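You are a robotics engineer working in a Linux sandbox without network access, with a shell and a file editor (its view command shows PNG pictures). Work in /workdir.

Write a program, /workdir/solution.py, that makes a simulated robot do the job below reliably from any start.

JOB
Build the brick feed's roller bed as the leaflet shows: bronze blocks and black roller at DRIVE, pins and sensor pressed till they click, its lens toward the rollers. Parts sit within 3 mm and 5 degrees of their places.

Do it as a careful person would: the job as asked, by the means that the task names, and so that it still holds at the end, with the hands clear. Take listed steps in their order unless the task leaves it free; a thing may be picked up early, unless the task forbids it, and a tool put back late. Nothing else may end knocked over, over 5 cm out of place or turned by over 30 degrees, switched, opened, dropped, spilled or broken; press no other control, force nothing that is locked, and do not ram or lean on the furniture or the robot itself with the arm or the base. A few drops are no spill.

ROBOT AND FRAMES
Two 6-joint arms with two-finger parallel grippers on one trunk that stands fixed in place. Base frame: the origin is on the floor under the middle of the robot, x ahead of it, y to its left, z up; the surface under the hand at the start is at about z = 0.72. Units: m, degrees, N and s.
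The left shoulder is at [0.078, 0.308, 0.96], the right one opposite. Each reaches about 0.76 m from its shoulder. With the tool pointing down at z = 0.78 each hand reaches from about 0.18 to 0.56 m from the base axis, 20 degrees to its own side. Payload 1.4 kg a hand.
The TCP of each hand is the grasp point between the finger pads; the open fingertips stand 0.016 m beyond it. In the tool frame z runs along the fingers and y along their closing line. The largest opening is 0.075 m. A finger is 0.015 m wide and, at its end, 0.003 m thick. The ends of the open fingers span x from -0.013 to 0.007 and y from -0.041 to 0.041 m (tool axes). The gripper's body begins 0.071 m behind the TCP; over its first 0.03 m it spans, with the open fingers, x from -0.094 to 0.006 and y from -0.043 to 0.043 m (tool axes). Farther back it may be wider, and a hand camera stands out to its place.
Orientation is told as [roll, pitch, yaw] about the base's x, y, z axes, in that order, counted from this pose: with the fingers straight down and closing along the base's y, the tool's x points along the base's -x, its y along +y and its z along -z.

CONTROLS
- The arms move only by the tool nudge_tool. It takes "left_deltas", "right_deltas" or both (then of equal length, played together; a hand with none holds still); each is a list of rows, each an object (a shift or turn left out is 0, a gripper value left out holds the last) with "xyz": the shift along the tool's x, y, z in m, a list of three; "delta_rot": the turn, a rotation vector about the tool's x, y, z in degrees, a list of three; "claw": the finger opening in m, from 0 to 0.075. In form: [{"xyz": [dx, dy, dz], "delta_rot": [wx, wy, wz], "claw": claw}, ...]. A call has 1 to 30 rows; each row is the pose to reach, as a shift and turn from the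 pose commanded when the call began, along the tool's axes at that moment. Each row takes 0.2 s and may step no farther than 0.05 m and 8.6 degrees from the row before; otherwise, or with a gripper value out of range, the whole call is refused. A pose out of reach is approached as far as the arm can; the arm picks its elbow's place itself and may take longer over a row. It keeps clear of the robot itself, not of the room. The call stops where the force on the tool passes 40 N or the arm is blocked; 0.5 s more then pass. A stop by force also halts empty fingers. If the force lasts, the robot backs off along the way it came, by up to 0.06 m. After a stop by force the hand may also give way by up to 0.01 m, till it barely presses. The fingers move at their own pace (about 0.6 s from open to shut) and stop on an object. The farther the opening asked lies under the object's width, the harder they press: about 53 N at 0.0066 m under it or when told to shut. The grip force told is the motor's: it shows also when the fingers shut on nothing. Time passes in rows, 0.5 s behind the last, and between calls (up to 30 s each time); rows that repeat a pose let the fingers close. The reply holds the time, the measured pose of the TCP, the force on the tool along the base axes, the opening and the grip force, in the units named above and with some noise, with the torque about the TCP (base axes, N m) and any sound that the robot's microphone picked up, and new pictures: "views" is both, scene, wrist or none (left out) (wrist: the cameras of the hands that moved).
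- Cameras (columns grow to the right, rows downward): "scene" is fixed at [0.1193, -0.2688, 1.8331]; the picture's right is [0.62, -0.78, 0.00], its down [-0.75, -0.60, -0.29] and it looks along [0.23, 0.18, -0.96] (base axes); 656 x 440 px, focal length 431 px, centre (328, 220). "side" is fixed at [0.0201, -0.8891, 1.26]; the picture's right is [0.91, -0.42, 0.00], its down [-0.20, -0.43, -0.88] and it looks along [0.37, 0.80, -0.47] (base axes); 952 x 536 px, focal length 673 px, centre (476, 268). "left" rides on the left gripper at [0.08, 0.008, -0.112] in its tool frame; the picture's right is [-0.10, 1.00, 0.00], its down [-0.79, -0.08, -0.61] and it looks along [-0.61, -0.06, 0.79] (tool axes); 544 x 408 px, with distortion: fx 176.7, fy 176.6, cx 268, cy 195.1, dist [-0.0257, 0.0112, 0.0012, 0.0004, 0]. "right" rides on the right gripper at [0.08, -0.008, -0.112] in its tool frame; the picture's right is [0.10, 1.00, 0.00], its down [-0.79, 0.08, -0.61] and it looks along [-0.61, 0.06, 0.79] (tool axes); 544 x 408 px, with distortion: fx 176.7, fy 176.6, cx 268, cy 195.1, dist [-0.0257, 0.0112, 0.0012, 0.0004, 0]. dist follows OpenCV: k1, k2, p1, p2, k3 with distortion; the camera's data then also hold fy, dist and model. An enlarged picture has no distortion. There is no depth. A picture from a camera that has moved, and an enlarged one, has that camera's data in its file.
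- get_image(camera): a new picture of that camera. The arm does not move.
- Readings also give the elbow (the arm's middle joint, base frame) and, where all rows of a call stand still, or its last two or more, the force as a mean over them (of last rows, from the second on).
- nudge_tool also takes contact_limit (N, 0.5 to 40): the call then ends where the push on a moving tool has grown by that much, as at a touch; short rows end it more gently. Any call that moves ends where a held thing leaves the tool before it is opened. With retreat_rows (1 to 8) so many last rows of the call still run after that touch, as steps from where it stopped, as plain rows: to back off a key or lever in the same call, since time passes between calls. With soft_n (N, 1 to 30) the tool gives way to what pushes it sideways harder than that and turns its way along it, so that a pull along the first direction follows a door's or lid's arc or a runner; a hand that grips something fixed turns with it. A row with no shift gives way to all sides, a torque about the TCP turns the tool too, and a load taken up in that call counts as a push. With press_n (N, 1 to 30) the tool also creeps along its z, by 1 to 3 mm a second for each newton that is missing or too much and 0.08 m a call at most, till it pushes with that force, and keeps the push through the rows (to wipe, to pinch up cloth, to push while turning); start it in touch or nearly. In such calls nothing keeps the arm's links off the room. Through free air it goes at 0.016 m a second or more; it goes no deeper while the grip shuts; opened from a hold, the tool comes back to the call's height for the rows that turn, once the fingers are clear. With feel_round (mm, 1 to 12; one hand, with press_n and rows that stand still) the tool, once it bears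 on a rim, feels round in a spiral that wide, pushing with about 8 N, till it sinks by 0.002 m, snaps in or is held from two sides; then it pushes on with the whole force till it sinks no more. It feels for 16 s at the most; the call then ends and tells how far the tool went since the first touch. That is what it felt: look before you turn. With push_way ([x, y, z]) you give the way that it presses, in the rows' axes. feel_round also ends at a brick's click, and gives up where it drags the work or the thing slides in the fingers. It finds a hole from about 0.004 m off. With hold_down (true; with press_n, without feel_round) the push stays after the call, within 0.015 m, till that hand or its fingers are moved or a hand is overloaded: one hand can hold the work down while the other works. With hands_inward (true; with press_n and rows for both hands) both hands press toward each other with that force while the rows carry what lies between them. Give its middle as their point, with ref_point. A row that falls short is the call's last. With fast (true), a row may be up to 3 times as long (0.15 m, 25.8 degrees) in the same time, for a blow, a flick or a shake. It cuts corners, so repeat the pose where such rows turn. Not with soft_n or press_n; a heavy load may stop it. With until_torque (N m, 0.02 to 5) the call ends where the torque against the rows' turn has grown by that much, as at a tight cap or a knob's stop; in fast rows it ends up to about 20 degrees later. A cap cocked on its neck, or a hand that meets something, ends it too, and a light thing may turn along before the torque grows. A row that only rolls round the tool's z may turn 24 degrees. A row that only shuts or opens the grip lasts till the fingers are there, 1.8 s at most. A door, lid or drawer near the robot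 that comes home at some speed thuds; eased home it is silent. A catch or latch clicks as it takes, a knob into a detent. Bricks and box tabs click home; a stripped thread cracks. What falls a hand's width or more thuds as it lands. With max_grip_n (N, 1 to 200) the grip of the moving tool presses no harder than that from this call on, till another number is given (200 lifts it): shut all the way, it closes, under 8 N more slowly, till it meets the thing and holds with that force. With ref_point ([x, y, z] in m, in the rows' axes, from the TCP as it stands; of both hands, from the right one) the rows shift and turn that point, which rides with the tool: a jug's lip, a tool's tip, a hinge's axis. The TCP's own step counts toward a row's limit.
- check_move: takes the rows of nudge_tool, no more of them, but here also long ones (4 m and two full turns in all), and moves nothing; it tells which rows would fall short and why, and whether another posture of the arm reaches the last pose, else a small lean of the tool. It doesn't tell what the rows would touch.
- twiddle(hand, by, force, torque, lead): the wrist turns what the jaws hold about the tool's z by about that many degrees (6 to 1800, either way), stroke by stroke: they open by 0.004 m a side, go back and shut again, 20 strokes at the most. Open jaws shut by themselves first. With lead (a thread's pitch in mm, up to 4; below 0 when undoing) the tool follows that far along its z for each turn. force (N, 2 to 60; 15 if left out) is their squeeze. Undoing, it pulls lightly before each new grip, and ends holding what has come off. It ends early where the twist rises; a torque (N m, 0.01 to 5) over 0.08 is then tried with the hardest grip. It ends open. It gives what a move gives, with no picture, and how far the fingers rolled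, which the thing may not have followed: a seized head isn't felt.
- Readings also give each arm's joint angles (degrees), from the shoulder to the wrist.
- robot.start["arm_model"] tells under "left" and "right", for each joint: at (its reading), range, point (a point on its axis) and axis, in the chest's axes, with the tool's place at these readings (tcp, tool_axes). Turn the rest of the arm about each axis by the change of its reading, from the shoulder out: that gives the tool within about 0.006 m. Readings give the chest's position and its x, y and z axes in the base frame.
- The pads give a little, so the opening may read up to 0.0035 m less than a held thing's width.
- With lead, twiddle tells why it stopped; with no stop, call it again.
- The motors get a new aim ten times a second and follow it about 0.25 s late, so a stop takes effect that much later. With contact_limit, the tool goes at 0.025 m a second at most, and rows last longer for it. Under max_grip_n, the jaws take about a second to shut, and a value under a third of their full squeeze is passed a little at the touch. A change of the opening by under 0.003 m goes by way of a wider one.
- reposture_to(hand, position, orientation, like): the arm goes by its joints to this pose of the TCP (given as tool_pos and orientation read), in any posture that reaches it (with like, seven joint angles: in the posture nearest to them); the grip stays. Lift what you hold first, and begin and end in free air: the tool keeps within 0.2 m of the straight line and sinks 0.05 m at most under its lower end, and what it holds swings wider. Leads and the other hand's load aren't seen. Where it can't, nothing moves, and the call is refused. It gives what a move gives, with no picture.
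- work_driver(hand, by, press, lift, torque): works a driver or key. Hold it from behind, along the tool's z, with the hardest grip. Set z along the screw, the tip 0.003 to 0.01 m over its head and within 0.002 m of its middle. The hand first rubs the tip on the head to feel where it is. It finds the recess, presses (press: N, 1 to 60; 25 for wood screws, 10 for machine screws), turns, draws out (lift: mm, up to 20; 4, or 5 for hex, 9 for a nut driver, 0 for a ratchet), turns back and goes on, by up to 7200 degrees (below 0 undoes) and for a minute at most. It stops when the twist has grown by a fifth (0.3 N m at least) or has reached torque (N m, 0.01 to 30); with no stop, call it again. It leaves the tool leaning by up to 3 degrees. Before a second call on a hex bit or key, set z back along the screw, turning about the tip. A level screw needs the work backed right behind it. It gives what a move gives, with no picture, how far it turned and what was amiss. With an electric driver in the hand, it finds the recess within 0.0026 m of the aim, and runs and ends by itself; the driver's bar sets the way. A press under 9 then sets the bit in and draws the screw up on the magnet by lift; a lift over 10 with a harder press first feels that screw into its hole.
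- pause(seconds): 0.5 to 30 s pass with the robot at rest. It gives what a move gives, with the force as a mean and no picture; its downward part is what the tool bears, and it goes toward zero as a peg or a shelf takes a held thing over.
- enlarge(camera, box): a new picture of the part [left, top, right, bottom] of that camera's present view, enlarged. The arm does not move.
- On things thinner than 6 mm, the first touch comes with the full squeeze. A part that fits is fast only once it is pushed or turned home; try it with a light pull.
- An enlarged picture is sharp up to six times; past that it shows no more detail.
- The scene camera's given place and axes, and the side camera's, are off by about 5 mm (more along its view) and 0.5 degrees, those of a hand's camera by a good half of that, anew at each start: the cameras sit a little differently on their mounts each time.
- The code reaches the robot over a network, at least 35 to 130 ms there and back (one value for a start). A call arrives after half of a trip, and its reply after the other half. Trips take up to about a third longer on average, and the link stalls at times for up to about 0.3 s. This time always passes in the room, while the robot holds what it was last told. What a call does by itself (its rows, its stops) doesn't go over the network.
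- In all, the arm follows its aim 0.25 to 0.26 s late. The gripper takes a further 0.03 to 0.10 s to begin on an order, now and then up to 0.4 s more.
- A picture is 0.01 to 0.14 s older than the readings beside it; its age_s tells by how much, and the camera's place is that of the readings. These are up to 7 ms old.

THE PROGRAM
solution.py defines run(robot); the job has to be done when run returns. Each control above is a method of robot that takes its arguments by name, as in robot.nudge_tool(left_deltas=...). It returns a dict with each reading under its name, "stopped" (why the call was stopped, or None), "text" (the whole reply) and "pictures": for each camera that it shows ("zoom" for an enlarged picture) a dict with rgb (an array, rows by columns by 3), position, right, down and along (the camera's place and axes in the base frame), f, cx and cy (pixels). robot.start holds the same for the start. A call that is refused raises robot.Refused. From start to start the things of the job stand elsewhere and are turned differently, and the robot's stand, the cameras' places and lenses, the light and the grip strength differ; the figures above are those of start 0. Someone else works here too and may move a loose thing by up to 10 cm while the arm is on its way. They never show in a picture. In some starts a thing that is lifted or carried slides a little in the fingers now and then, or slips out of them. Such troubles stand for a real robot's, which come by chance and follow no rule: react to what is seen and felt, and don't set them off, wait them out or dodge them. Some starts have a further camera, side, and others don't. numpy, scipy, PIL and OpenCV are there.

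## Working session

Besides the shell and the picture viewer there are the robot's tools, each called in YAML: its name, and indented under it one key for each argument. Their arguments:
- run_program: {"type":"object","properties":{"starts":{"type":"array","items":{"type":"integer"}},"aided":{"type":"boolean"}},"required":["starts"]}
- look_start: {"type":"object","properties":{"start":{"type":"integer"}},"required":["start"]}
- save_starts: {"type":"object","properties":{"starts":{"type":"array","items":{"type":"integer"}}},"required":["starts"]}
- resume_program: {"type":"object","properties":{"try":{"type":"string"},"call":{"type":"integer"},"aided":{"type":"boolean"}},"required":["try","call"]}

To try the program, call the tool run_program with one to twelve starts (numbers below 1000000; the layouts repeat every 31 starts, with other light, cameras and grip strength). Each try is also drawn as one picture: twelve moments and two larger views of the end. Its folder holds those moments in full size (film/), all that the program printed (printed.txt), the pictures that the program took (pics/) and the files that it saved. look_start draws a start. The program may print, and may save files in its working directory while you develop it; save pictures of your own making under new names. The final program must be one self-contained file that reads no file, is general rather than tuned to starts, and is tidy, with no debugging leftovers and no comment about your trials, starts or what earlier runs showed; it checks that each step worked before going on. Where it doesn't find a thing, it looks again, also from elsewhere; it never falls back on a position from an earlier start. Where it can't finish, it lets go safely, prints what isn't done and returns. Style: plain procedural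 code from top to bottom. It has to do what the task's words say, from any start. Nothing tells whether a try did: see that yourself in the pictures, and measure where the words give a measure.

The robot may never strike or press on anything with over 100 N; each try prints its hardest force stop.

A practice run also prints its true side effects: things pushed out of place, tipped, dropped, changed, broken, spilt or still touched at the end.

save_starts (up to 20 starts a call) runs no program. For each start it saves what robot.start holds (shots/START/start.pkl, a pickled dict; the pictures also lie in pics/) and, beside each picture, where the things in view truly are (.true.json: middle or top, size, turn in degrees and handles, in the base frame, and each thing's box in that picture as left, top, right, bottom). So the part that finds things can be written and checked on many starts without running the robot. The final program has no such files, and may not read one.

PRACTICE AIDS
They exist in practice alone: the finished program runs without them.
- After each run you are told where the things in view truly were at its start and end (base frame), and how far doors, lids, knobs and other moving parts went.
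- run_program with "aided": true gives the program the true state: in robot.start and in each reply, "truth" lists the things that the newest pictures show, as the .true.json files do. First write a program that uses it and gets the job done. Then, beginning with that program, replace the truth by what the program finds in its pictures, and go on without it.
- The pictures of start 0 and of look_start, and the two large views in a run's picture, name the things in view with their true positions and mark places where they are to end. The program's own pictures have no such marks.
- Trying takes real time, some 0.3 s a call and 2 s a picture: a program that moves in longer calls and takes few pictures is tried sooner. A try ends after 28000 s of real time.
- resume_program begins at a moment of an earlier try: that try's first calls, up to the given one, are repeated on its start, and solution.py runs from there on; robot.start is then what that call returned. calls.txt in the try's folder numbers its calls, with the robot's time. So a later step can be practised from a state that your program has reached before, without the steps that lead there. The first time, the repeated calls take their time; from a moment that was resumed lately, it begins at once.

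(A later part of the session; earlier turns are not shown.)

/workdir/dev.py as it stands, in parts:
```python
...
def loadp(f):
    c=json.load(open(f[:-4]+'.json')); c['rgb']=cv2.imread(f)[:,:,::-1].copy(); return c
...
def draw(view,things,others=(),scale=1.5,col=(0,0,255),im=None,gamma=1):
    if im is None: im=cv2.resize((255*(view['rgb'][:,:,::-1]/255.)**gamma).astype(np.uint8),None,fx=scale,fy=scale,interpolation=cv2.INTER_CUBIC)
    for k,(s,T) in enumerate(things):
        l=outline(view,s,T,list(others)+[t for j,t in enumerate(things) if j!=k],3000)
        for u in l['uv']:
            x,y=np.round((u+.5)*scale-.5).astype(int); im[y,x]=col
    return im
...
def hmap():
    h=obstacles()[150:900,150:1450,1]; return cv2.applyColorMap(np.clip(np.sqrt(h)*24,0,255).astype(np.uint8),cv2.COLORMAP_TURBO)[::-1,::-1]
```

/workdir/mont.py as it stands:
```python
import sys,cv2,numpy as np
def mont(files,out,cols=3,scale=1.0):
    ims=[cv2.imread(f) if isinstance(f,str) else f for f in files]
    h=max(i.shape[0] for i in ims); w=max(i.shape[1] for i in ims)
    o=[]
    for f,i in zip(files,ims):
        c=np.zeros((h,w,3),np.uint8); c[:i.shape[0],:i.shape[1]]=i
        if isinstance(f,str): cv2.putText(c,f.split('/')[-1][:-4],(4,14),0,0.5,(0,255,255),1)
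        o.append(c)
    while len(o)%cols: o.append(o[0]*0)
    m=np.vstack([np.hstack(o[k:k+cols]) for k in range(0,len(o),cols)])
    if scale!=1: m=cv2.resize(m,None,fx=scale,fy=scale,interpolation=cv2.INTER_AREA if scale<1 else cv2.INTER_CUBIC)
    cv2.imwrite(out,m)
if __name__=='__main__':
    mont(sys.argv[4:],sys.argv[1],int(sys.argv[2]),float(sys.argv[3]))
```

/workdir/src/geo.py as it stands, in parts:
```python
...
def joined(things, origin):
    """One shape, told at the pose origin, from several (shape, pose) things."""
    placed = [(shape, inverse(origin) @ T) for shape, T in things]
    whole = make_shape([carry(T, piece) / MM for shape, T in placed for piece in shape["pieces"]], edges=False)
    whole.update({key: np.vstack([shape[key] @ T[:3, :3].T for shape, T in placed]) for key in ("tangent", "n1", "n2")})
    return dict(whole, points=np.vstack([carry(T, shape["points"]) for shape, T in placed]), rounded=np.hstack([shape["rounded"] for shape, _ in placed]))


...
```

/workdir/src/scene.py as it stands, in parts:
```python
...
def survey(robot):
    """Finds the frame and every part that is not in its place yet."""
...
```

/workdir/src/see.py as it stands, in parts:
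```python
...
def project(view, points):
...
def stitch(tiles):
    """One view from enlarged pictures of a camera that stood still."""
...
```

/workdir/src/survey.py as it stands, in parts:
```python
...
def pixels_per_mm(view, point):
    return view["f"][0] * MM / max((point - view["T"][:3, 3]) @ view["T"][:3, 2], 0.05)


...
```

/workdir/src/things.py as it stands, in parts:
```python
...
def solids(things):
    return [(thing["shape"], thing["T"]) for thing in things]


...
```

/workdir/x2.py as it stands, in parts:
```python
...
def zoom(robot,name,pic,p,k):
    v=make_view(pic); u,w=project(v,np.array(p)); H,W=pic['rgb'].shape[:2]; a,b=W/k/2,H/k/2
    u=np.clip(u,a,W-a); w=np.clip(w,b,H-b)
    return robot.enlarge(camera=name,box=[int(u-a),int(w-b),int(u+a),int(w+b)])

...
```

View /workdir/pics/a.png

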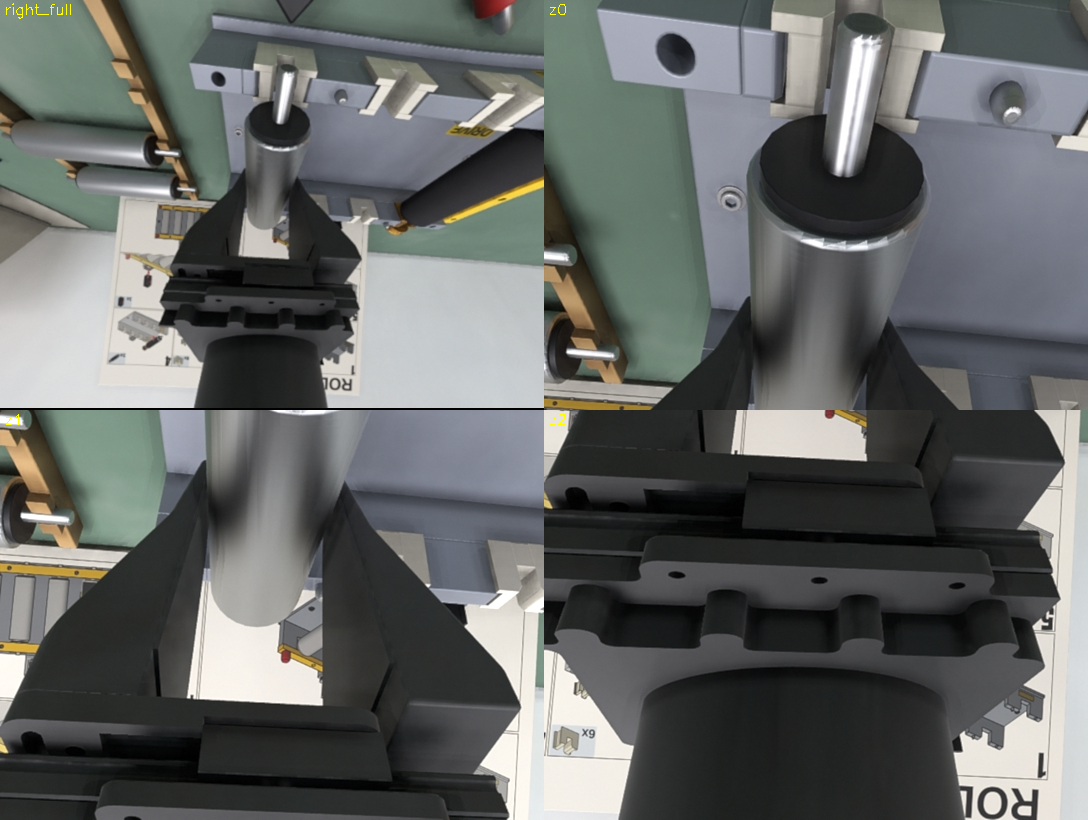

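```bash
cd /workdir; seg(){ awk -v a=$2 -v b=$3 '$1>=a && $1<=b' runs/015_start$1/log.txt | grep -v "  see\|checkpoint\|^[0-9]* gap" | cut -c1-${4:-120}; }; seg 16 500 604; echo; seg 1 678 761 | grep -v "grasp miss\|max_grip"
```

```text
500 seat [-1.5 -0.2  0.7  0.2 -0.3 -0.1]
500 BUILT steel roller
500 plan bar 0 0.32 [501.2 -52.2 734.3]
502 TAKE right 0.32 lean 18.67 cant 0.37 open 32.40 q [30.7 61.4 64.  39.2 99.  27.6]
506 grasp miss [-0.7  0.  -0.3  0.2  0.2 -0. ]
507   > nudge_tool r {'max_grip_n': 50} F [ 0.  -0.8  0.4] w 14.90 g 49.20  
509 in hand [ 0.4 -0.  -1.1  0.4 -0.5  0. ]
509 PUT right 0.10 [-70.   0.  62.   0.   0.  90.] q [ 10.3  37.   98.   42.1  70.9 -80.9]
514 in hand [ 0.1  1.  -0.3  0.4  0.1 -0. ]
516 hover [0. 0. 0.] [-0.  -0.6 11.5] F [0.1 0.  0.6] turn [ 0.1  0.2 -0.1]
517 push 4.50 [0. 0. 0.] -> [1.1 0.1 6.2] F [-0.9 -1.  -0.7]
518 push 1.80 [-0. -0. -1.] -> [ 0.8 -0.1  1.8] F [1.  0.3 1.1]
519 push 0 [-0. -0. -1.] -> [0.8 0.1 1.3] F [-1.4 -0.2  1.3]
520 in hand [ 0.1 -0.3 -0.1 -0.2  0.2  0. ]
520 in at [ 0.9 -0.3  1.4]
522   > nudge_tool r {'max_grip_n': 200} F [-0.6  0.1 -0.3] w 23.80 g 0.10  
525 seat [ 0.9 -2.9  3.4 -0.6  0.8 -0.3]
525 HOME right 0.00 q [10.4 38.1 93.3 46.5 98.9 68.2]
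533 press 1.50 [-0.7 -0.5 -1.7] F [-0.4 -0.6  2. ]
534 press 4 [-0.8 -0.6 -1.9] F [-0.1  0.2  4.1]
538 seat [-0.  -0.1  2.6  1.3 -0.9  0. ]
538 HOME right 0.00 q [11.  37.7 93.4 47.  99.1 68.9]
542 press 1.50 [-1.3 -0.3 -1.2] F [-0.5  0.5 -0.1]
543 press 4 [-2.6 -0.3 -2.9] F [0.5 0.6 3.3]
547 seat [-0.2 -0.   3.6  0.4 -0.8 -0.2]
547 plan bar 0 0.33 [ 440.6 -220.9  784.6]
550 TAKE right 0.37 lean 1.44 cant -0.70 open 28.50 q [ 19.2  41.6  90.9  48.6  91.2 -72.4]
554 grasp miss [0.3 0.2 1.3 0.  0.  0.1]
555   > nudge_tool r {'max_grip_n': 50} F [ 0.4 -0.2  2. ] w 15.00 g 48.70  
557 in hand [ 0.4 -0.1 -2.1  0.3  0.2  0.4]
557 PUT right 0.08 [-70.   0.  62.   0.   0.  90.] q [ 19.   41.7  90.7  48.8  90.5 -72.5]
560 in hand [-0.4  0.2  0.2 -0.   0.2 -0. ]
562 hover [0. 0. 0.] [ 0.4  0.7 12.7] F [-0.2  0.7 -0.7] turn [ 0.2 -0.   0. ]
563 push 4.50 [0. 0. 0.] -> [ 2.6 -1.1  9.9] F [-1.5  1.2  1.5]
564 push 6.00 [-0.6  0.3 -0.3] -> [ 1.7 -0.8  9. ] F [0.8 0.6 1.8]
565 push 1.80 [-0.4  0.2 -1. ] -> [ 2.  -1.4  8.5] F [-1.3  0.6  3.5]
566 push 6.00 [-1.   0.7 -0.3] -> [ 0.8 -0.1  8.9] F [ 0.9 -1.1  2.6]
567 push 1.80 [-0.3  0.2 -3. ] -> [ 1.8 -1.   8.2] F [-1.9 -0.1  5.9]
571 hover [-0.1  2.3  0. ] [ 0.3  2.8 13. ] F [ 0.8 -0.1 -1. ] turn [ 0.2 -0.  -0.3]
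572 push 4.50 [0. 0. 0.] -> [0.4 1.7 9.5] F [-0.7 -0.4  0.8]
573 push 1.80 [-0.  0. -1.] -> [0.2 1.  4. ] F [-0.1  0.1 -0.9]
574 push 6.00 [-0.3  1.2 -0.3] -> [-0.4  1.7  4.9] F [-1.2 -1.3 -1.6]
575 push 1.80 [-0.1  0.4 -3. ] -> [-0.4  0.7  2.1] F [-2.3 -0.6  3. ]
576 push 0 [-0. -0. -1.] -> [ 0.4 -0.2  2.7] F [ 0.  -0.1  1. ]
577 in hand [ 0.3 -0.1 -0.1 -2.3 -1.7 -0.2]
577 in at [ 0.9 -0.5  4.9]
577 PUT right 0.08 [-70.   0.  62.  -0.  -0. -90.] q [ 7.5 37.  98.8 44.4 91.4 95.9]
583 in hand [-0.1 -0.2 -0.6 -1.3  0.1 -0. ]
584 hover [0. 0. 0.] [-0.3  0.6 13.4] F [ 0.3  0.9 -0.1] turn [ 0.1 -0.   0.1]
585 push 4.50 [0. 0. 0.] -> [ 0.5 -0.2  4.6] F [-1.  -0.3  0. ]
586 push 1.80 [-0.  0. -1.] -> [ 0.2 -0.1  3.6] F [0.  0.3 0.7]
587 push 0 [-0. -0. -1.] -> [0.4 0.4 2.3] F [-0.2 -0.1  0.3]
588 in hand [-0.1  0.6  0.2  1.4 -0.1  0.1]
588 in at [0.3 1.2 3.9]
590   > nudge_tool r {'max_grip_n': 200} F [ 1.1  0.7 -1.1] w 24.10 g 0.10  
593 seat [1.7 0.8 2.3 0.9 0.2 0. ]
593 HOME right 0.00 q [11.  38.  93.  47.1 99.  68.8]
599 press 1.50 [-2.  -0.7 -1.8] F [-1.3  0.6  2.1]
600 press 4 [-2.1 -0.8 -2. ] F [-0.5  0.5  4.5]
604 seat [-0.6  1.3  3.4  0.2 -0.8  0.3]
604 BUILT bar
604 plan bar 0 0.95 [501.3  -6.3 734.2]

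681 TAKE left 0.20 lean 14.08 cant -1.87 open 32.40 q [10.9 50.7 85.5 29.6 89.7  9.4]
689 in hand [-0.1  0.1 -2.2 -0.  -0.3  0.1]
689 PUT left 0.16 [-70.   0.  62.  -0.  -0. -90.] q [ 38.2  56.1  62.5  51.7  77.2 -52.6]
694 in hand [ 0.2  0.5 -0.1 -0.2  0.   0. ]
698 hover [0. 0. 0.] [ 0.4 -0.8 13.1] F [-0.2  0.5 -0.4] turn [-0.1 -0.1  0.1]
699 push 4.50 [0. 0. 0.] -> [-0.5  0.4  7.9] F [ 0.7 -0.8  0.3]
700 push 1.80 [ 0. -0. -1.] -> [0.1 1.  2.5] F [-0.4 -0.9  0.5]
701 push 0 [-0. -0. -1.] -> [0.4 1.7 2.4] F [-0.5 -0.3  2.1]
702 in hand [ 0.  -0.6 -0.5 -0.1  0.4  0. ]
702 in at [0.4 1.  1.8]
707 seat [ 1.2  1.4  2.3  0.4  1.1 -0.2]
707 HOME left 0.12 q [ 37.6  49.6  72.8  38.4  81.1 -22.8]
714 press 1.50 [-2.3  1.8 -0.5] F [-0.3 -1.6  3. ]
715 press 4 [-2.7  2.2 -1.2] F [-1.7  1.4  5.7]
719 seat [-0.5  0.2  1.6  0.4 -0.4  0.2]
719 BUILT bar
719 plan bar 0 1.32 [508.5 154.  735.2]
721 TAKE left 1.35 lean 29.06 cant -4.55 open 32.40 q [ 17.4  42.  105.3   3.7  93.3  15.7]
729 in hand [-0.3  0.3 -1.2  0.  -0.3  0.2]
729 PUT left 1.03 [ 70.    0.   64.1 -11.8 -11.8  89.4] q [ 27.9  66.6  45.8  40.1  69.4 -63.2]
734 in hand [ 0.7  0.6 -0.  -0.   0.1 -0.1]
737 hover [0. 0. 0.] [-0.2 -0.2 12.5] F [ 1.9 -0.9 -1.3] turn [ 0.   0.1 -0.1]
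738 push 4.50 [0. 0. 0.] -> [-0.5 -0.9  8.7] F [-2.8  1.9  0.6]
739 push 2.72 [ 0.  0. -1.] -> [-0.1 -0.1  8.4] F [-2.9  1.8  1.9]
740 push 2.72 [ 0.  0. -3.] -> [-1.2 -1.3  7.8] F [-2.3  0.6  5.8]
742 hover [ 0.2 -2.3  0. ] [ 0.9 -2.5 11.4] F [ 2.6 -0.4 -0.9] turn [-0.2 -0.1 -0.1]
743 push 4.50 [0. 0. 0.] -> [ 1.  -2.6 10. ] F [1.1 0.5 2.6]
744 push 2.72 [-0.  0. -1.] -> [ 0.4 -2.7  9.3] F [-1.8  1.2  4.2]
745 push 2.72 [-0.  0. -3.] -> [ 0.  -2.4  8.4] F [-1.8  1.6  3.6]
749 hover [-0.2  2.3  0. ] [-0.7  2.4 11.8] F [ 0.9  0.1 -1.3] turn [ 0.1  0.1 -0. ]
750 push 4.50 [0. 0. 0.] -> [-1.4  0.9  8.7] F [-3.2  0.8  2.6]
751 push 6.00 [ 0.5  0.5 -0.3] -> [0.2 2.9 8.9] F [-1.1  0.8  0.7]
752 push 2.72 [ 0.3  0.3 -1. ] -> [1.1 6.1 5.8] F [-1.7  1.2  0.4]
753 push 6.00 [-0.4 -1.1 -0.3] -> [-0.9  1.8  6.6] F [-2.2  2.2  0. ]
754 push 2.72 [-0.1 -0.4 -3. ] -> [-0.3  2.9  3.8] F [ 1.2 -0.5  3.2]
755 push 0 [-0. -0. -1.] -> [0.9 4.6 4. ] F [-0.1  0.3  1. ]
756 in hand [-0.1 -0.9  0.   0.4  0.1 -0.1]
756 in at [0.8 3.8 4.4]
761 seat [ 0.4  0.2  0.6 -0.1 -5.2 -0.5]
761 BUILT bar
761 plan pin 0 0.74 [299.5  55.  727.7]
```

```bash
cd /workdir/runs/015_start16; ls o0537* o0538* o0520* o0525*; python ../../mont.py ../../pics/a.png 2 1.4 o0537*frame.jpg $(ls o0538*bar.jpg | head -1) $(ls o0520*bar.jpg | head -1) $(ls o0525*bar.jpg | head -1); grep -E "^(525|537|538|547) " log.txt
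```

```text
o0520_9_bar.jpg
o0525_1_bar.jpg
o0525_2_bar.jpg
o0537_4_frame.jpg
o0538_5_bar.jpg
o0538_6_bar.jpg
525   see bar 0.91 [ 0.9 -2.9  2.4 -0.6  0.8 -0.3]
525   see bar 0.90 [-0.4 -3.2  3.4 -0.8  0.3 -0.2]
525 seat [ 0.9 -2.9  3.4 -0.6  0.8 -0.3]
525 gap 2.67 False
525 HOME right 0.00 q [10.4 38.1 93.3 46.5 98.9 68.2]
537   see frame 0.74 [-0.7  0.5  0.4  0.   0.1 -0.1]
538   see bar 1.00 [-0.  -0.1  1.6  1.3 -0.9  0. ]
538   see bar 1.00 [-0.9  2.7 -0.8  1.9 -1.7  0.3]
538 seat [-0.  -0.1  2.6  1.3 -0.9  0. ]
538 gap 3.69 False
538 HOME right 0.00 q [11.  37.7 93.4 47.  99.1 68.9]
547   see bar 0.98 [-0.2 -0.   2.6  0.4 -0.8 -0.2]
547   see bar 0.99 [-0.2  0.2  1.  -0.7  0.  -0.2]
547 seat [-0.2 -0.   3.6  0.4 -0.8 -0.2]
547 checkpoint
547 plan bar 0 0.33 [ 440.6 -220.9  784.6]
```

View /workdir/pics/a.png

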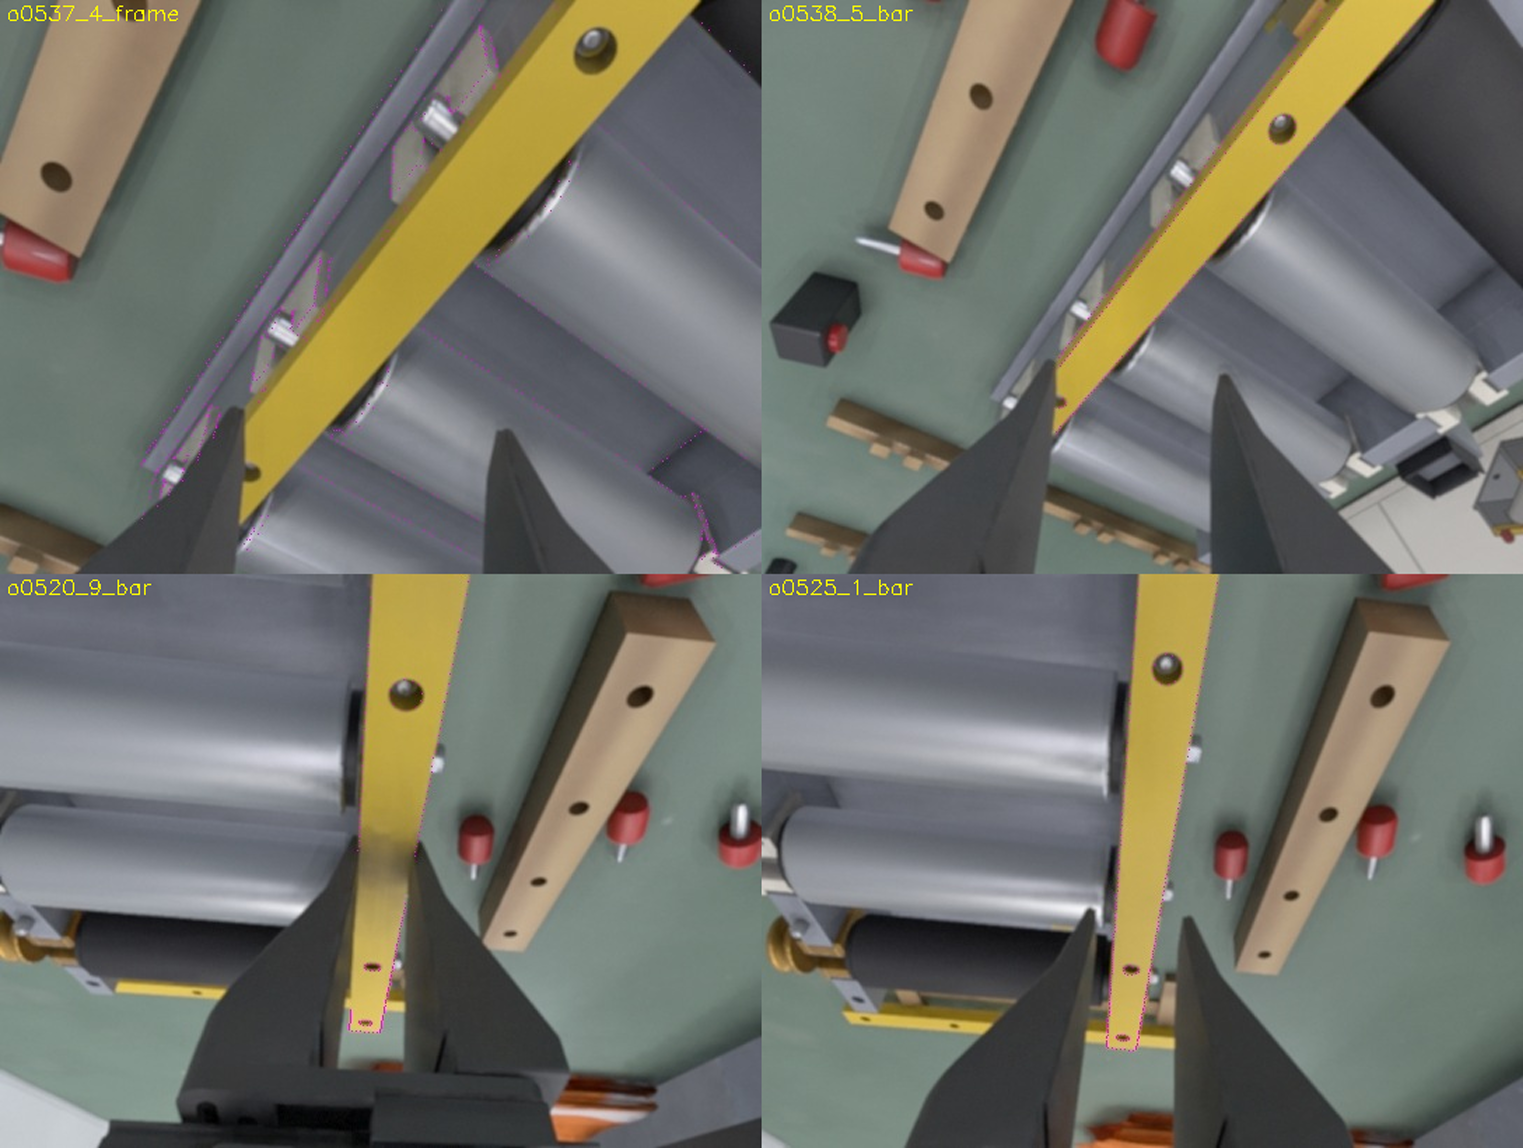

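```bash
cd /workdir; cat > s1.py <<'E'
import sys,glob,re,numpy as np
np.set_printoptions(suppress=True,precision=1,linewidth=200)
D={}
for f in sorted(glob.glob(f'runs/{sys.argv[1]}_*/log.txt')):
    seats=[];gaps=[];n0=0
    for l in open(f):
        w=l.split()
        if len(w)<2: continue
        if w[1]=='seat': seats.append(np.array(re.findall(r'-?\d+\.?\d*',l[l.index('['):]),float))
        if w[1]=='gap': gaps.append(float(w[2]))
        if w[1]=='PUT': seats=[];gaps=[]
        if w[1]=='BUILT': D.setdefault(w[-1],[]).append((seats[0],seats[-1],gaps[0],len(seats),int(w[0])-n0)); n0=int(w[0])
for k,v in D.items():
    S=np.array([x[1] for x in v]); print(k,len(v),'mean',S.mean(0),'sd',S.std(0),'first gaps',np.sort([x[2] for x in v])[-12:],'homes',sum(x[3]-1 for x in v),'calls',np.percentile([x[4] for x in v],[25,50,75,100]))
E
python s1.py 015; seg(){ awk -v a=$2 -v b=$3 '$1>=a && $1<=b' runs/015_start$1/log.txt | grep -v "  see\|checkpoint\|grasp miss" | cut -c1-${4:-130}; }; seg 3 817 941; echo; seg 14 635 684
```

```text
block 48 mean [-0.1 -0.1 -0.2 -0.  -0.2 -0.1] sd [0.3 0.4 0.5 0.4 0.4 0.4] first gaps [0.6 0.6 0.6 0.6 0.6 0.6 0.7 0.8 0.9 0.9 1.  3.2] homes 1 calls [ 27.   33.5  53.  196. ]
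roller 23 mean [-0.1  0.1 -0.2  0.  -0.4 -0.1] sd [0.6 0.5 0.5 0.2 0.3 0.2] first gaps [1.2 1.2 1.2 1.3 1.3 1.4 1.4 1.5 1.6 1.7 2.  2.7] homes 2 calls [28. 47. 56. 95.]
bar 10 mean [ 0.2  0.7  1.1  0.1 -0.8 -0. ] sd [0.7 0.4 1.  0.3 1.7 0.2] first gaps [1.  1.3 1.4 1.6 1.7 2.1 2.1 2.4 2.8 2.9] homes 3 calls [ 28.   35.5  41.  104. ]
pin 18 mean [-0.2  0.4  1.  -0.1 -0.2 -0.3] sd [0.6 0.6 0.9 0.8 0.7 1.1] first gaps [0.7 0.8 0.9 1.  1.1 1.1 1.3 1.4 1.6 1.6 1.8 3.2] homes 2 calls [ 32.2  39.   56.5 147. ]
sensor 3 mean [ 2.   0.2 -1.   0.2 -0.4  0.5] sd [1.7 0.2 1.4 0.4 1.3 0.4] first gaps [0.5 0.7 2.5] homes 0 calls [30.5 32.  40.5 49. ]
820 TAKE right 0.50 lean 20.22 cant 0.18 open 32.40 q [38.1 53.6 90.2 49.2 74.7 36.9]
826   > nudge_tool r {'max_grip_n': 40} F [ 0.2 -0.8  1. ] w 15.00 g 32.90  
828 in hand [-0.1 -0.4  2.   0.8 -0.   0.3]
828 PUT right 0.45 [  70.  -122.    78.2   -0.9    4.9   20. ] q [ 10.2  41.1 120.2 -49.   79.4  -5.4]
834 in hand [0.  0.4 0.  0.1 0.2 0.4]
835 hover [0. 0. 0.] [-0.5  0.5 25.4] F [ 0.5 -0.1  1.2] turn [0.1 0.2 0.2]
836 push 16.50 [0. 0. 0.] -> [ 0.7  0.  18. ] F [-1.3 -0.5  2. ]
837 push 13.00 [-0. -0. -1.] -> [ 1.8  0.1 16.9] F [-1.6  0.1  4.5]
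838 push 18.00 [-1.2 -0.1 -0.3] -> [-0.4  0.8 17.8] F [ 1.   0.4 -0.7]
839 push 13.00 [-0.4 -0.  -3. ] -> [-0.2 -0.1 15.3] F [-1.4 -0.7  5.1]
840 hover [2.1 0.9 0. ] [ 1.7  0.2 23. ] F [ 0.6 -1.7 -1. ] turn [-0.1 -0.3  0. ]
841 push 16.50 [0. 0. 0.] -> [ 1.6  0.1 16.6] F [-2.6 -0.7  0.7]
842 push 13.00 [ 0.  0. -1.] -> [ 2.1  0.2 15.6] F [-1.4  0.1  1.7]
843 push 13.00 [ 0.  0. -3.] -> [ 2.2  0.3 14.8] F [-1.9 -0.1  4.5]
844 press 3 [ 3.9 -1.1  1.9] F [4.3 0.7 1.5]
845 press 7 [ 2.3 -1.9 -2.9] F [7.  1.2 2.8]
846   > nudge_tool r {} F [-0.1  0.5  0. ] w 14.90 g 33.10 STOP stops so far: 1 | stopped in row 5 (right hand): the arm was block
849 in hand [-1.3 -0.8 -0.5  0.3 -0.9  0.2]
849 in at [ 5.2 -2.7  0.9]
851   > nudge_tool r {'max_grip_n': 200} F [-1.2  0.2 -0.5] w 24.00 g 0.00  stops so far: 1
854 seat [10.4 -0.1 -0.3  0.5  5.2  8.2]
854 gap 6.61 False
854 HOME right 0.24 q [13.1 49.8 72.3 26.1 94.7  9.5]
859 press 1.50 [-6.4 -1.1 -8.5] F [-1.1 -0.9 -0.3]
860 press 6 [-13.1  -2.3 -16.2] F [0.1 0.2 3.7]
861 press 11 [-13.9  -2.3 -18.4] F [-1.7  0.2  7.5]
862 press 16 [-15.5  -2.9 -20. ] F [ 0.9  0.  13.1]
863 press 21 [-16.3  -3.6 -21.7] F [ 1.4  0.5 18. ]
867 seat [14.6 -3.4 11.7  0.2 24.3 -4.5]
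867 MISHAP a pin is not in its place
869   > nudge_tool r {'max_grip_n': 200} F [-2.   0.3  0.3] w 50.90 g 0.00  stops so far: 1
870   > nudge_tool r {'contact_limit': 30} F [ 0.5  0.  -0.9] w 50.90 g 0.10  stops so far: 1
887 plan pin 0 0.52 [ 627.7 -185.9  738. ]
890 plan pin 0 inf [ 360.2 -172.9  727.5]
890 plan pin 1 1.40 [ 360.2 -172.9  727.5]
893 TAKE right 1.35 lean 9.47 cant 0.50 open 32.40 q [ 23.6  32.7 122.7  12.8  85.2 -15.3]
900   > nudge_tool r {'max_grip_n': 40} F [-0.2  0.6  1.1] w 14.80 g 36.70  stops so far: 1
902 in hand [ 0.6 -0.1 -0.2  1.3  0.5 -0.1]
902 direct inf roundabout 1.29
904 in hand [-0.2 -0.1 -0.1  0.   1.   0.1]
906 set down [-0.8 -1.1  1.7  0.   0.2 -0.3]
908   > nudge_tool r {'max_grip_n': 200} F [ 0.   0.3 -0.7] w 24.20 g 0.00  stops so far: 1
909 plan pin 0 0.30 [309.6 -61.  727.8]
911 TAKE right 0.32 lean 24.16 cant 1.60 open 32.40 q [ 55.4  59.6  79.5  59.2 100.2 -34.5]
916   > nudge_tool r {'max_grip_n': 40} F [-0.2  0.1  1.7] w 14.70 g 33.40  stops so far: 1
918 in hand [ 0.4 -0.1  3.3 -0.2  0.2 -0.6]
918 PUT right 0.17 [  70.  -122.    77.5    0.     0.    50. ] q [  1.2  44.2 109.  -31.3  45.2 -27.6]
924 in hand [ 0.1  0.1 -0.3 -0.3 -0.3  0.2]
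925 hover [0. 0. 0.] [ 0.2 -0.1 25.9] F [-0.1  0.2  1.3] turn [-0.3 -0.3  0.1]
926 push 16.50 [0. 0. 0.] -> [ 1.6 -0.2 17.8] F [-0.8 -0.2  1.1]
927 push 18.00 [-0.7  0.1 -0.3] -> [-1.4  2.8 17.5] F [ 0.6 -1.2 -0.7]
928 push 13.00 [-0.4  0.  -1. ] -> [-3.8 -0.8  7.1] F [-0.1  0.6  0.9]
929 press 3 [0.8 0.2 1.3] F [-0.3 -0.3  5.4]
930 press 7 [ 0.6 -1.9 -1.6] F [0.  0.8 7.5]
931 press 11 [-0.6 -2.2 -4.7] F [ 1.2  0.2 10.6]
932   > nudge_tool r {} F [-1.9  0.5  1.8] w 14.70 g 32.90 STOP heard: snap | stops so far: 2 | stopped in row 5 (right hand): the
936   > nudge_tool r {'max_grip_n': 200} F [-0.7  0.2  0.2] w 23.90 g 0.00  stops so far: 2
939 seat [-1.4 -0.8  0.3 -0.3 -0.6 -0.3]
939 gap 1.01 True
939 gap 1.01 True
939 BUILT pin
939 plan pin 0 inf [781.8 -85.3 728.9]
939 plan pin 1 inf [781.8 -85.3 728.9]
939 plan pin 2 inf [781.8 -85.3 728.9]
939 MISHAP a pin can't be reached
941   > nudge_tool r {'max_grip_n': 200} F [0.  0.2 0.4] w 30.10 g 0.10  stops so far: 2

639 TAKE right 2.83 lean 21.62 cant -19.41 open 23.95 q [ 46.1  45.1 100.9   9.9  90.9 -62.3]
645   > nudge_tool r {'max_grip_n': 40} F [0.3 0.2 1.1] w 14.30 g 37.40  
647 in hand [ 0.6  0.5  0.9  0.9 -2.7 -0.3]
647 direct inf roundabout 1.29
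650 in hand [ 0.4  0.3 -1.2  0.5 -0.3 -0.6]
652 set down [-2.5 -0.8 -0.4 -0.1  0.9  0.1]
654   > nudge_tool r {'max_grip_n': 200} F [-0.7  0.1 -0.9] w 23.70 g 0.10  
655 plan pin 0 0.30 [ 316.4 -221.   727.8]
657 TAKE right 0.36 lean 30.41 cant -6.38 open 32.40 q [ -7.1  42.2 123.5  30.8  65.   62.9]
663   > nudge_tool r {'max_grip_n': 40} F [ 0.1  0.5 -0.6] w 14.80 g 34.00  
665 in hand [-0.2 -0.8  1.6 -0.6 -0.6  0.1]
665 PUT right 0.40 [ -70.  -122.    77.5    0.     0.     0. ] q [ 40.6  31.9 121.8  -4.6 144.   54.7]
666   > nudge_tool r {} F [ 0.4  0.3 -0.7] w 0.00 g 26.60 STOP stopped in row 26 (right hand): the held thing left the tool; the c
666 MISHAP stopped in row 26 (right hand): the held thing left the tool; the commanded pose is now the measured one
668   > nudge_tool r {'contact_limit': 30} F [-0.3 -0.1 -1.4] w 0.00 g 26.10  
682 plan pin 0 inf [ 499.9 -193.   727.6]
682 plan pin 1 inf [ 499.9 -193.   727.6]
682 plan pin 2 inf [ 499.9 -193.   727.6]
682 MISHAP a pin can't be reached
```

```bash
cd /workdir; cat > rs.py <<'E'
exec(open('dev.py').read())
import zlib
def state(run,call):
    n=max(int(os.path.basename(f)[5:-2]) for f in glob.glob(f'runs/{run}/state*.z') if int(os.path.basename(f)[5:-2])<=call)
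    W,A,_=pickle.loads(zlib.decompress(open(f'runs/{run}/state{n}.z','rb').read())); WORLD.clear(); WORLD.update(W); ARMS.update(A)
    for t in WORLD['things']+WORLD['built']+WORLD['mirages']: t['shape']=FRAME if t['kind']=='frame' else KINDS[t['kind']]['shape']
    fr=WORLD['frame']=WORLD['things'][0]
    for t in WORLD['built']: fr['shape']=joined(solids([fr,t]),fr['T'])
def pics(run,a,b): return [f for f in sorted(glob.glob(f'runs/{run}/pics/*.png')) if a<=int(os.path.basename(f).split('_')[0])<=b]
def resurvey(run,a,b):
    v=stitch([loadp(f) for f in pics(run,a,b)]); g=globals(); g['park']=lambda *a:None; g['scene_view']=lambda r:v
    for h in SIDE: ARMS[h].update(q=PARKED,held=None)
    survey(None); return v
E
ls runs/015_start14/pics | sed -n '400,404p'; ls runs/015_start14/pics | wc -l;  ls runs/015_start14/pics | tail -4; sed -n 666,684p runs/015_start14/calls.txt
```

```text
729_zoom.png
730_zoom.json
730_zoom.png
731_zoom.json
731_zoom.png
572
816_zoom.json
816_zoom.png
817_zoom.json
817_zoom.png
666 1330.0 s nudge_tool
667 1330.9 s reposture_to
668 1333.2 s nudge_tool
669 1334.1 s reposture_to
670 1341.0 s nudge_tool
671 1342.1 s nudge_tool
672 1342.2 s enlarge
673 1342.3 s enlarge
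674 1342.4 s enlarge
675 1342.5 s enlarge
676 1342.6 s enlarge
677 1342.7 s enlarge
678 1342.8 s enlarge
679 1342.9 s enlarge
680 1343.0 s enlarge
681 1343.2 s enlarge
682 1343.3 s enlarge
683 1362.0 s enlarge
684 1362.1 s enlarge
```

```bash
cd /workdir; python - <<'E'
s=open('rs.py').read()
s=s.replace(s[s.index('def pics'):s.index('def resurvey')],'''def pics(run,a,b):
    calls=[int(l.split()[0]) for l in open(f'runs/{run}/calls.txt') if l.split()[-1]=='enlarge']
    files=sorted(glob.glob(f'runs/{run}/pics/*zoom.png'),key=lambda f:int(os.path.basename(f).split('_')[0])); assert len(calls)==len(files),(len(calls),len(files))
    return [f for c,f in zip(calls,files) if a<=c<=b]
''')
s+='''def around(v,p,mm=110,scale=2):
    u=project(v,np.array(p)); r=int(mm*pixels_per_mm(v,np.array(p))); im=draw(v,solids(WORLD['things'][1:]),scale=1); x,y=u.astype(int)
    return cv2.resize(im[max(y-r,0):y+r,max(x-r,0):x+r],None,fx=scale,fy=scale,interpolation=cv2.INTER_CUBIC)
'''
open('rs.py','w').write(s)
E
cat > r1.py <<'E'
exec(open('rs.py').read())
ims=[]
for run,c,a,b,p in (('015_start14',666,672,682,(.5,-.19,.73)),('015_start3',867,872,887,(.627,-.185,.73)),('015_start6',627,628,644,(.59,-.325,.74))):
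    state(run,c); v=resurvey(run,a,b); print(run,[(t['kind'],(t['T'][:3,3]*1000).round(),round(t.get('sure',0),2)) for t in WORLD['things']])
    ims.append(around(v,p,130,1.4)); h=hmap(); x,y=int(900-p[0]*1000),int(1450-850-p[1]*1000); ims.append(cv2.resize(h[x-150:x+150,y-150:y+150].copy(),None,fx=1.7,fy=1.7))
mont(ims,'pics/a.png',2)
E
OMP_NUM_THREADS=1 python r1.py
```

```text
015_start14 [('frame', array([527., -14., 720.]), 0), ('holder', array([387.,  14., 732.]), np.float32(1.11)), ('sensor', array([ 369., -166.,  740.]), 1.39), ('pin', array([ 500., -193.,  728.]), 1.38)]
015_start3 [('frame', array([519., -63., 720.]), 0), ('holder', array([379., -35., 731.]), np.float32(1.14)), ('sensor', array([ 320., -135.,  741.]), np.float32(1.29)), ('pin', array([ 360., -173.,  728.]), 1.32), ('pin', array([ 628., -186.,  738.]), np.float32(1.13))]
015_start6 [('frame', array([574., -49., 720.]), 0), ('steel roller', array([280., 104., 743.]), 0.8), ('pin', array([ 404., -170.,  740.]), np.float32(1.03))]
```

View /workdir/pics/a.png

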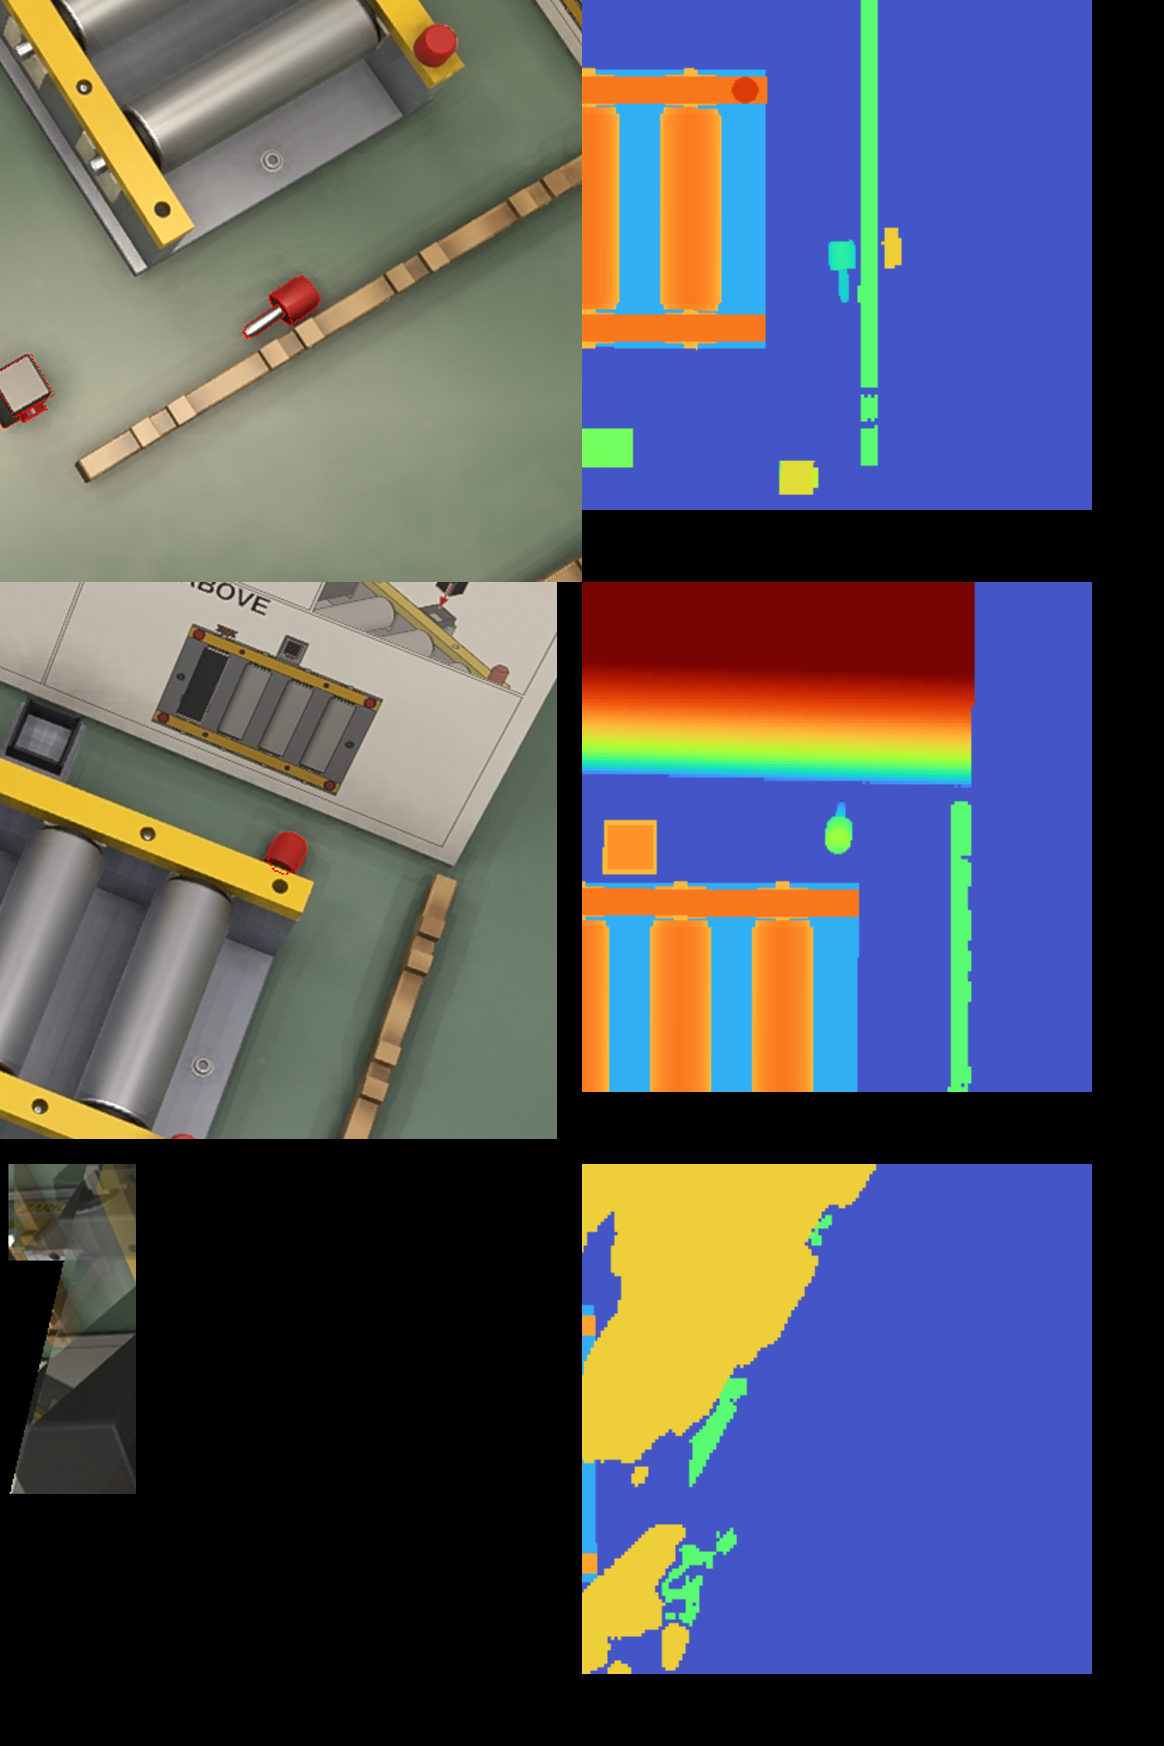

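```bash
cd /workdir; seg(){ awk -v a=$2 -v b=$3 '$1>=a && $1<=b' runs/015_start$1/log.txt | grep -v "checkpoint\|grasp miss" | cut -c1-${4:-130}; }; seg 6 532 560 | grep -v "see sensor\|see pin\|see bar\|see holder" | head -30; seg 6 627 680 | grep -v "see sensor\|see pin\|see bar\|see holder" | head -20; echo; seg 1 949 1030 | grep -v "  see" | grep -v "push\|hover"
```

```text
532   see roller 0.79 [-0.   0.7 -1.4 -0.1 -0.5 -0.2]
532   see roller 0.79 [ 1.7 -0.8 -4.6  0.6 -0.6 -0.2]
532 seat [-0.   0.7 -0.4 -0.1 -0.5 -0.2]
532 gap 1.25 False
532 gap 1.25 False
532 BUILT steel roller
532 plan steel roller 0 0.18 [ 598.8 -312.9  742.9]
534   see roller 0.67 [ 1.1  0.3 -5.2 -0.1  0.7  0.4]
535 MISHAP a steel roller is not where it was
537   > nudge_tool r {'max_grip_n': 200} F [1.7 0.3 0.7] w 58.40 g 0.10  
538   > nudge_tool r {'contact_limit': 30} F [ 1.2  0.4 -1.8] w 58.40 g 0.10  
551 plan steel roller 0 4.82 [ 665.8 -312.5  742.2]
551 plan steel roller 1 4.82 [ 665.8 -312.5  742.2]
551 plan steel roller 2 4.82 [ 665.8 -312.5  742.2]
554   see roller 0.74 [ 1.1 -1.5 -3.9  2.1  0.3  1. ]
554 TAKE right 3.23 lean 19.96 cant -19.95 open 42.00 q [  2.5  70.2  51.   37.2  91.5 -94.2]
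556   see roller 0.82 [-0.5  0.7 -0.4 -0.1 -0.1 -0. ]
627   see roller 0.82 [-0.6 -0.7 -0.9 -0.  -0.3  0.1]
627   see roller 0.82 [-0.8 -0.5 -2.2 -0.2  0.2  0.3]
627 seat [-0.6 -0.7  0.1 -0.  -0.3  0.1]
627 gap 1.02 False
627 gap 1.02 False
627 BUILT steel roller
644 plan steel roller 0 inf [ 599.  -311.7  738. ]
644 plan steel roller 1 inf [ 599.  -311.7  738. ]
644 plan steel roller 2 inf [ 599.  -311.7  738. ]
644 MISHAP a steel roller can't be reached
646   > nudge_tool r {'max_grip_n': 200} F [-0.7 -0.4 -0.7] w 75.20 g 0.00  
647   > nudge_tool r {'contact_limit': 30} F [ 0.2 -0.1 -0.4] w 75.20 g 0.20  
677 MISHAP a steel roller is missing
679   > nudge_tool r {'max_grip_n': 200} F [-0.3 -0.5  0.1] w 75.20 g 0.00  
680   > nudge_tool r {'contact_limit': 30} F [ 0.4  0.6 -0.7] w 75.20 g 0.00  

949 seat [-1.1  0.1  0.2  0.2 -1.2 -0.5]
949 gap 0.59 True
949 gap 0.59 True
949 BUILT pin
949 plan pin 0 5.56 [424.3   0.4 727.6]
949 plan pin 1 3.65 [424.3   0.4 727.6]
952 TAKE right 4.22 lean 20.65 cant -20.35 open 22.00 q [ 47.   44.8 102.4   9.8  93.4 -67.1]
961   > nudge_tool r {'max_grip_n': 40} F [ 0.1 -0.3  1.2] w 15.00 g 32.70  stops so far: 1
963 in hand [-0.   0.8  0.5  0.  -0.3  0.8]
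963 direct inf roundabout inf
963 MISHAP a pin does not go in
965   > nudge_tool r {'contact_limit': 30} F [ 0.3 -0.6 -0.7] w 15.00 g 32.10  stops so far: 1
967 in hand [-0.  -0.3 -0.1  0.2  1.  -0.5]
969 in hand [ 0.1 -0.  -0.2 -0.8 -0.   0.4]
971 set down [-1.  -1.4 -0.5 -0.1  0.2 -0.3]
973   > nudge_tool r {'max_grip_n': 200} F [-0.6 -0.1  0.4] w 23.70 g 0.00  stops so far: 1
990 plan pin 0 6.56 [424.1  -1.  727.5]
990 plan pin 1 4.54 [424.1  -1.  727.5]
990 plan pin 2 4.54 [424.1  -1.  727.5]
993 TAKE left 6.67 lean 28.04 cant 20.35 open 22.00 q [ 45.6  46.2 100.7   6.9 100.5 -26.9]
993 plan pin 0 6.56 [423.9  -0.7 727.8]
993 plan pin 1 4.80 [423.9  -0.7 727.8]
993 plan pin 2 4.80 [423.9  -0.7 727.8]
998 TAKE right 4.83 lean 22.24 cant -20.37 open 22.00 q [ 44.6  43.4 105.4   6.5  87.1 -69.5]
1004   > nudge_tool r {'max_grip_n': 40} F [-1.3 -1.  -0.7] w 14.70 g 32.20  stops so far: 1
1006 in hand [0.1 0.1 0.1 0.8 0.  0.1]
1006 direct inf roundabout inf
1006 MISHAP a pin does not go in
1008   > nudge_tool r {'contact_limit': 30} F [-0.8  0.4 -0.2] w 14.70 g 32.00  stops so far: 1
1010 in hand [ 0.6  0.8 -0.7  1.8 -0.7  0.4]
1012 in hand [ 0.2 -0.6  0.2  0.2 -1.4  0.1]
1014   > nudge_tool r {} F [-0.2  0.1 -0.4] w 14.70 g 32.30 STOP stops so far: 2, the hardest at 43 N | stopped in row 4 (right ha
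1014 MISHAP stopped in row 4 (right hand): the force on the tool passed its limit at 43 N (the readings are from after the stop); 
1016   > nudge_tool r {'contact_limit': 30} F [ 0.5  0.7 -0.7] w 14.70 g 32.60  stops so far: 2, the hardest at 43 N
1018 in hand [-0.2 -0.3  0.5 -0.5 -1.2 -0.4]
1020 in hand [-0.   0.5 -0.5  1.3  0.7  0.3]
1022   > nudge_tool r {} F [-0.2 -0.8  0.5] w 14.70 g 32.50 STOP stops so far: 3, the hardest at 43 N | stopped in row 4 (right ha
1022 MISHAP stopped in row 4 (right hand): the force on the tool passed its limit at 41 N (the readings are from after the stop); 
1024   > nudge_tool r {'contact_limit': 30} F [ 0.2  0.2 -0.4] w 14.70 g 32.30  stops so far: 3, the hardest at 43 N
1026 in hand [-0.1 -0.4  0.2 -0.8 -1.  -0.4]
1028 in hand [ 0.1  0.5 -0.1 -0.7  0.3  0.3]
1030 set down [-1.1 -1.3 -0.9  0.   0.2  0.1]
```

```bash
cd /workdir; cat > r1.py <<'E'
exec(open('rs.py').read())
ims=[]
run='015_start6'; state(run,627); v=resurvey(run,631,644); print([(t['kind'],(t['T'][:3,3]*1000).round(),round(t.get('sure',0),2)) for t in WORLD['things']]); p=(.59,-.31,.74)
ims.append(around(v,p,160,1.1)); h=hmap(); x,y=int(900-p[0]*1000),int(1450-850-p[1]*1000); ims.append(cv2.resize(h[x-150:x+150,y-150:y+150].copy(),None,fx=1.7,fy=1.7))
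ims+=[cv2.imread(f) for f in sorted(glob.glob(f'runs/{run}/o053[45]*roller*'))[:2]]
mont(ims,'pics/a.png',2)
E
sed -n 627,645p runs/015_start6/calls.txt | tr '\n' ';'; OMP_NUM_THREADS=1 python r1.py
```

```text
627 1204.4 s enlarge;628 1212.8 s nudge_tool;629 1213.6 s nudge_tool;630 1220.2 s nudge_tool;631 1220.3 s enlarge;632 1229.1 s nudge_tool;633 1229.2 s enlarge;634 1233.8 s nudge_tool;635 1233.9 s enlarge;636 1237.7 s nudge_tool;637 1237.7 s enlarge;638 1255.0 s nudge_tool;639 1261.6 s nudge_tool;640 1261.6 s enlarge;641 1268.0 s nudge_tool;642 1268.1 s enlarge;643 1287.3 s nudge_tool;644 1287.4 s enlarge;645 1294.5 s reposture_to;[('frame', array([574., -49., 720.]), 0), ('steel roller', array([280., 104., 743.]), 0.8), ('pin', array([ 404., -170.,  740.]), np.float32(1.03))]
```

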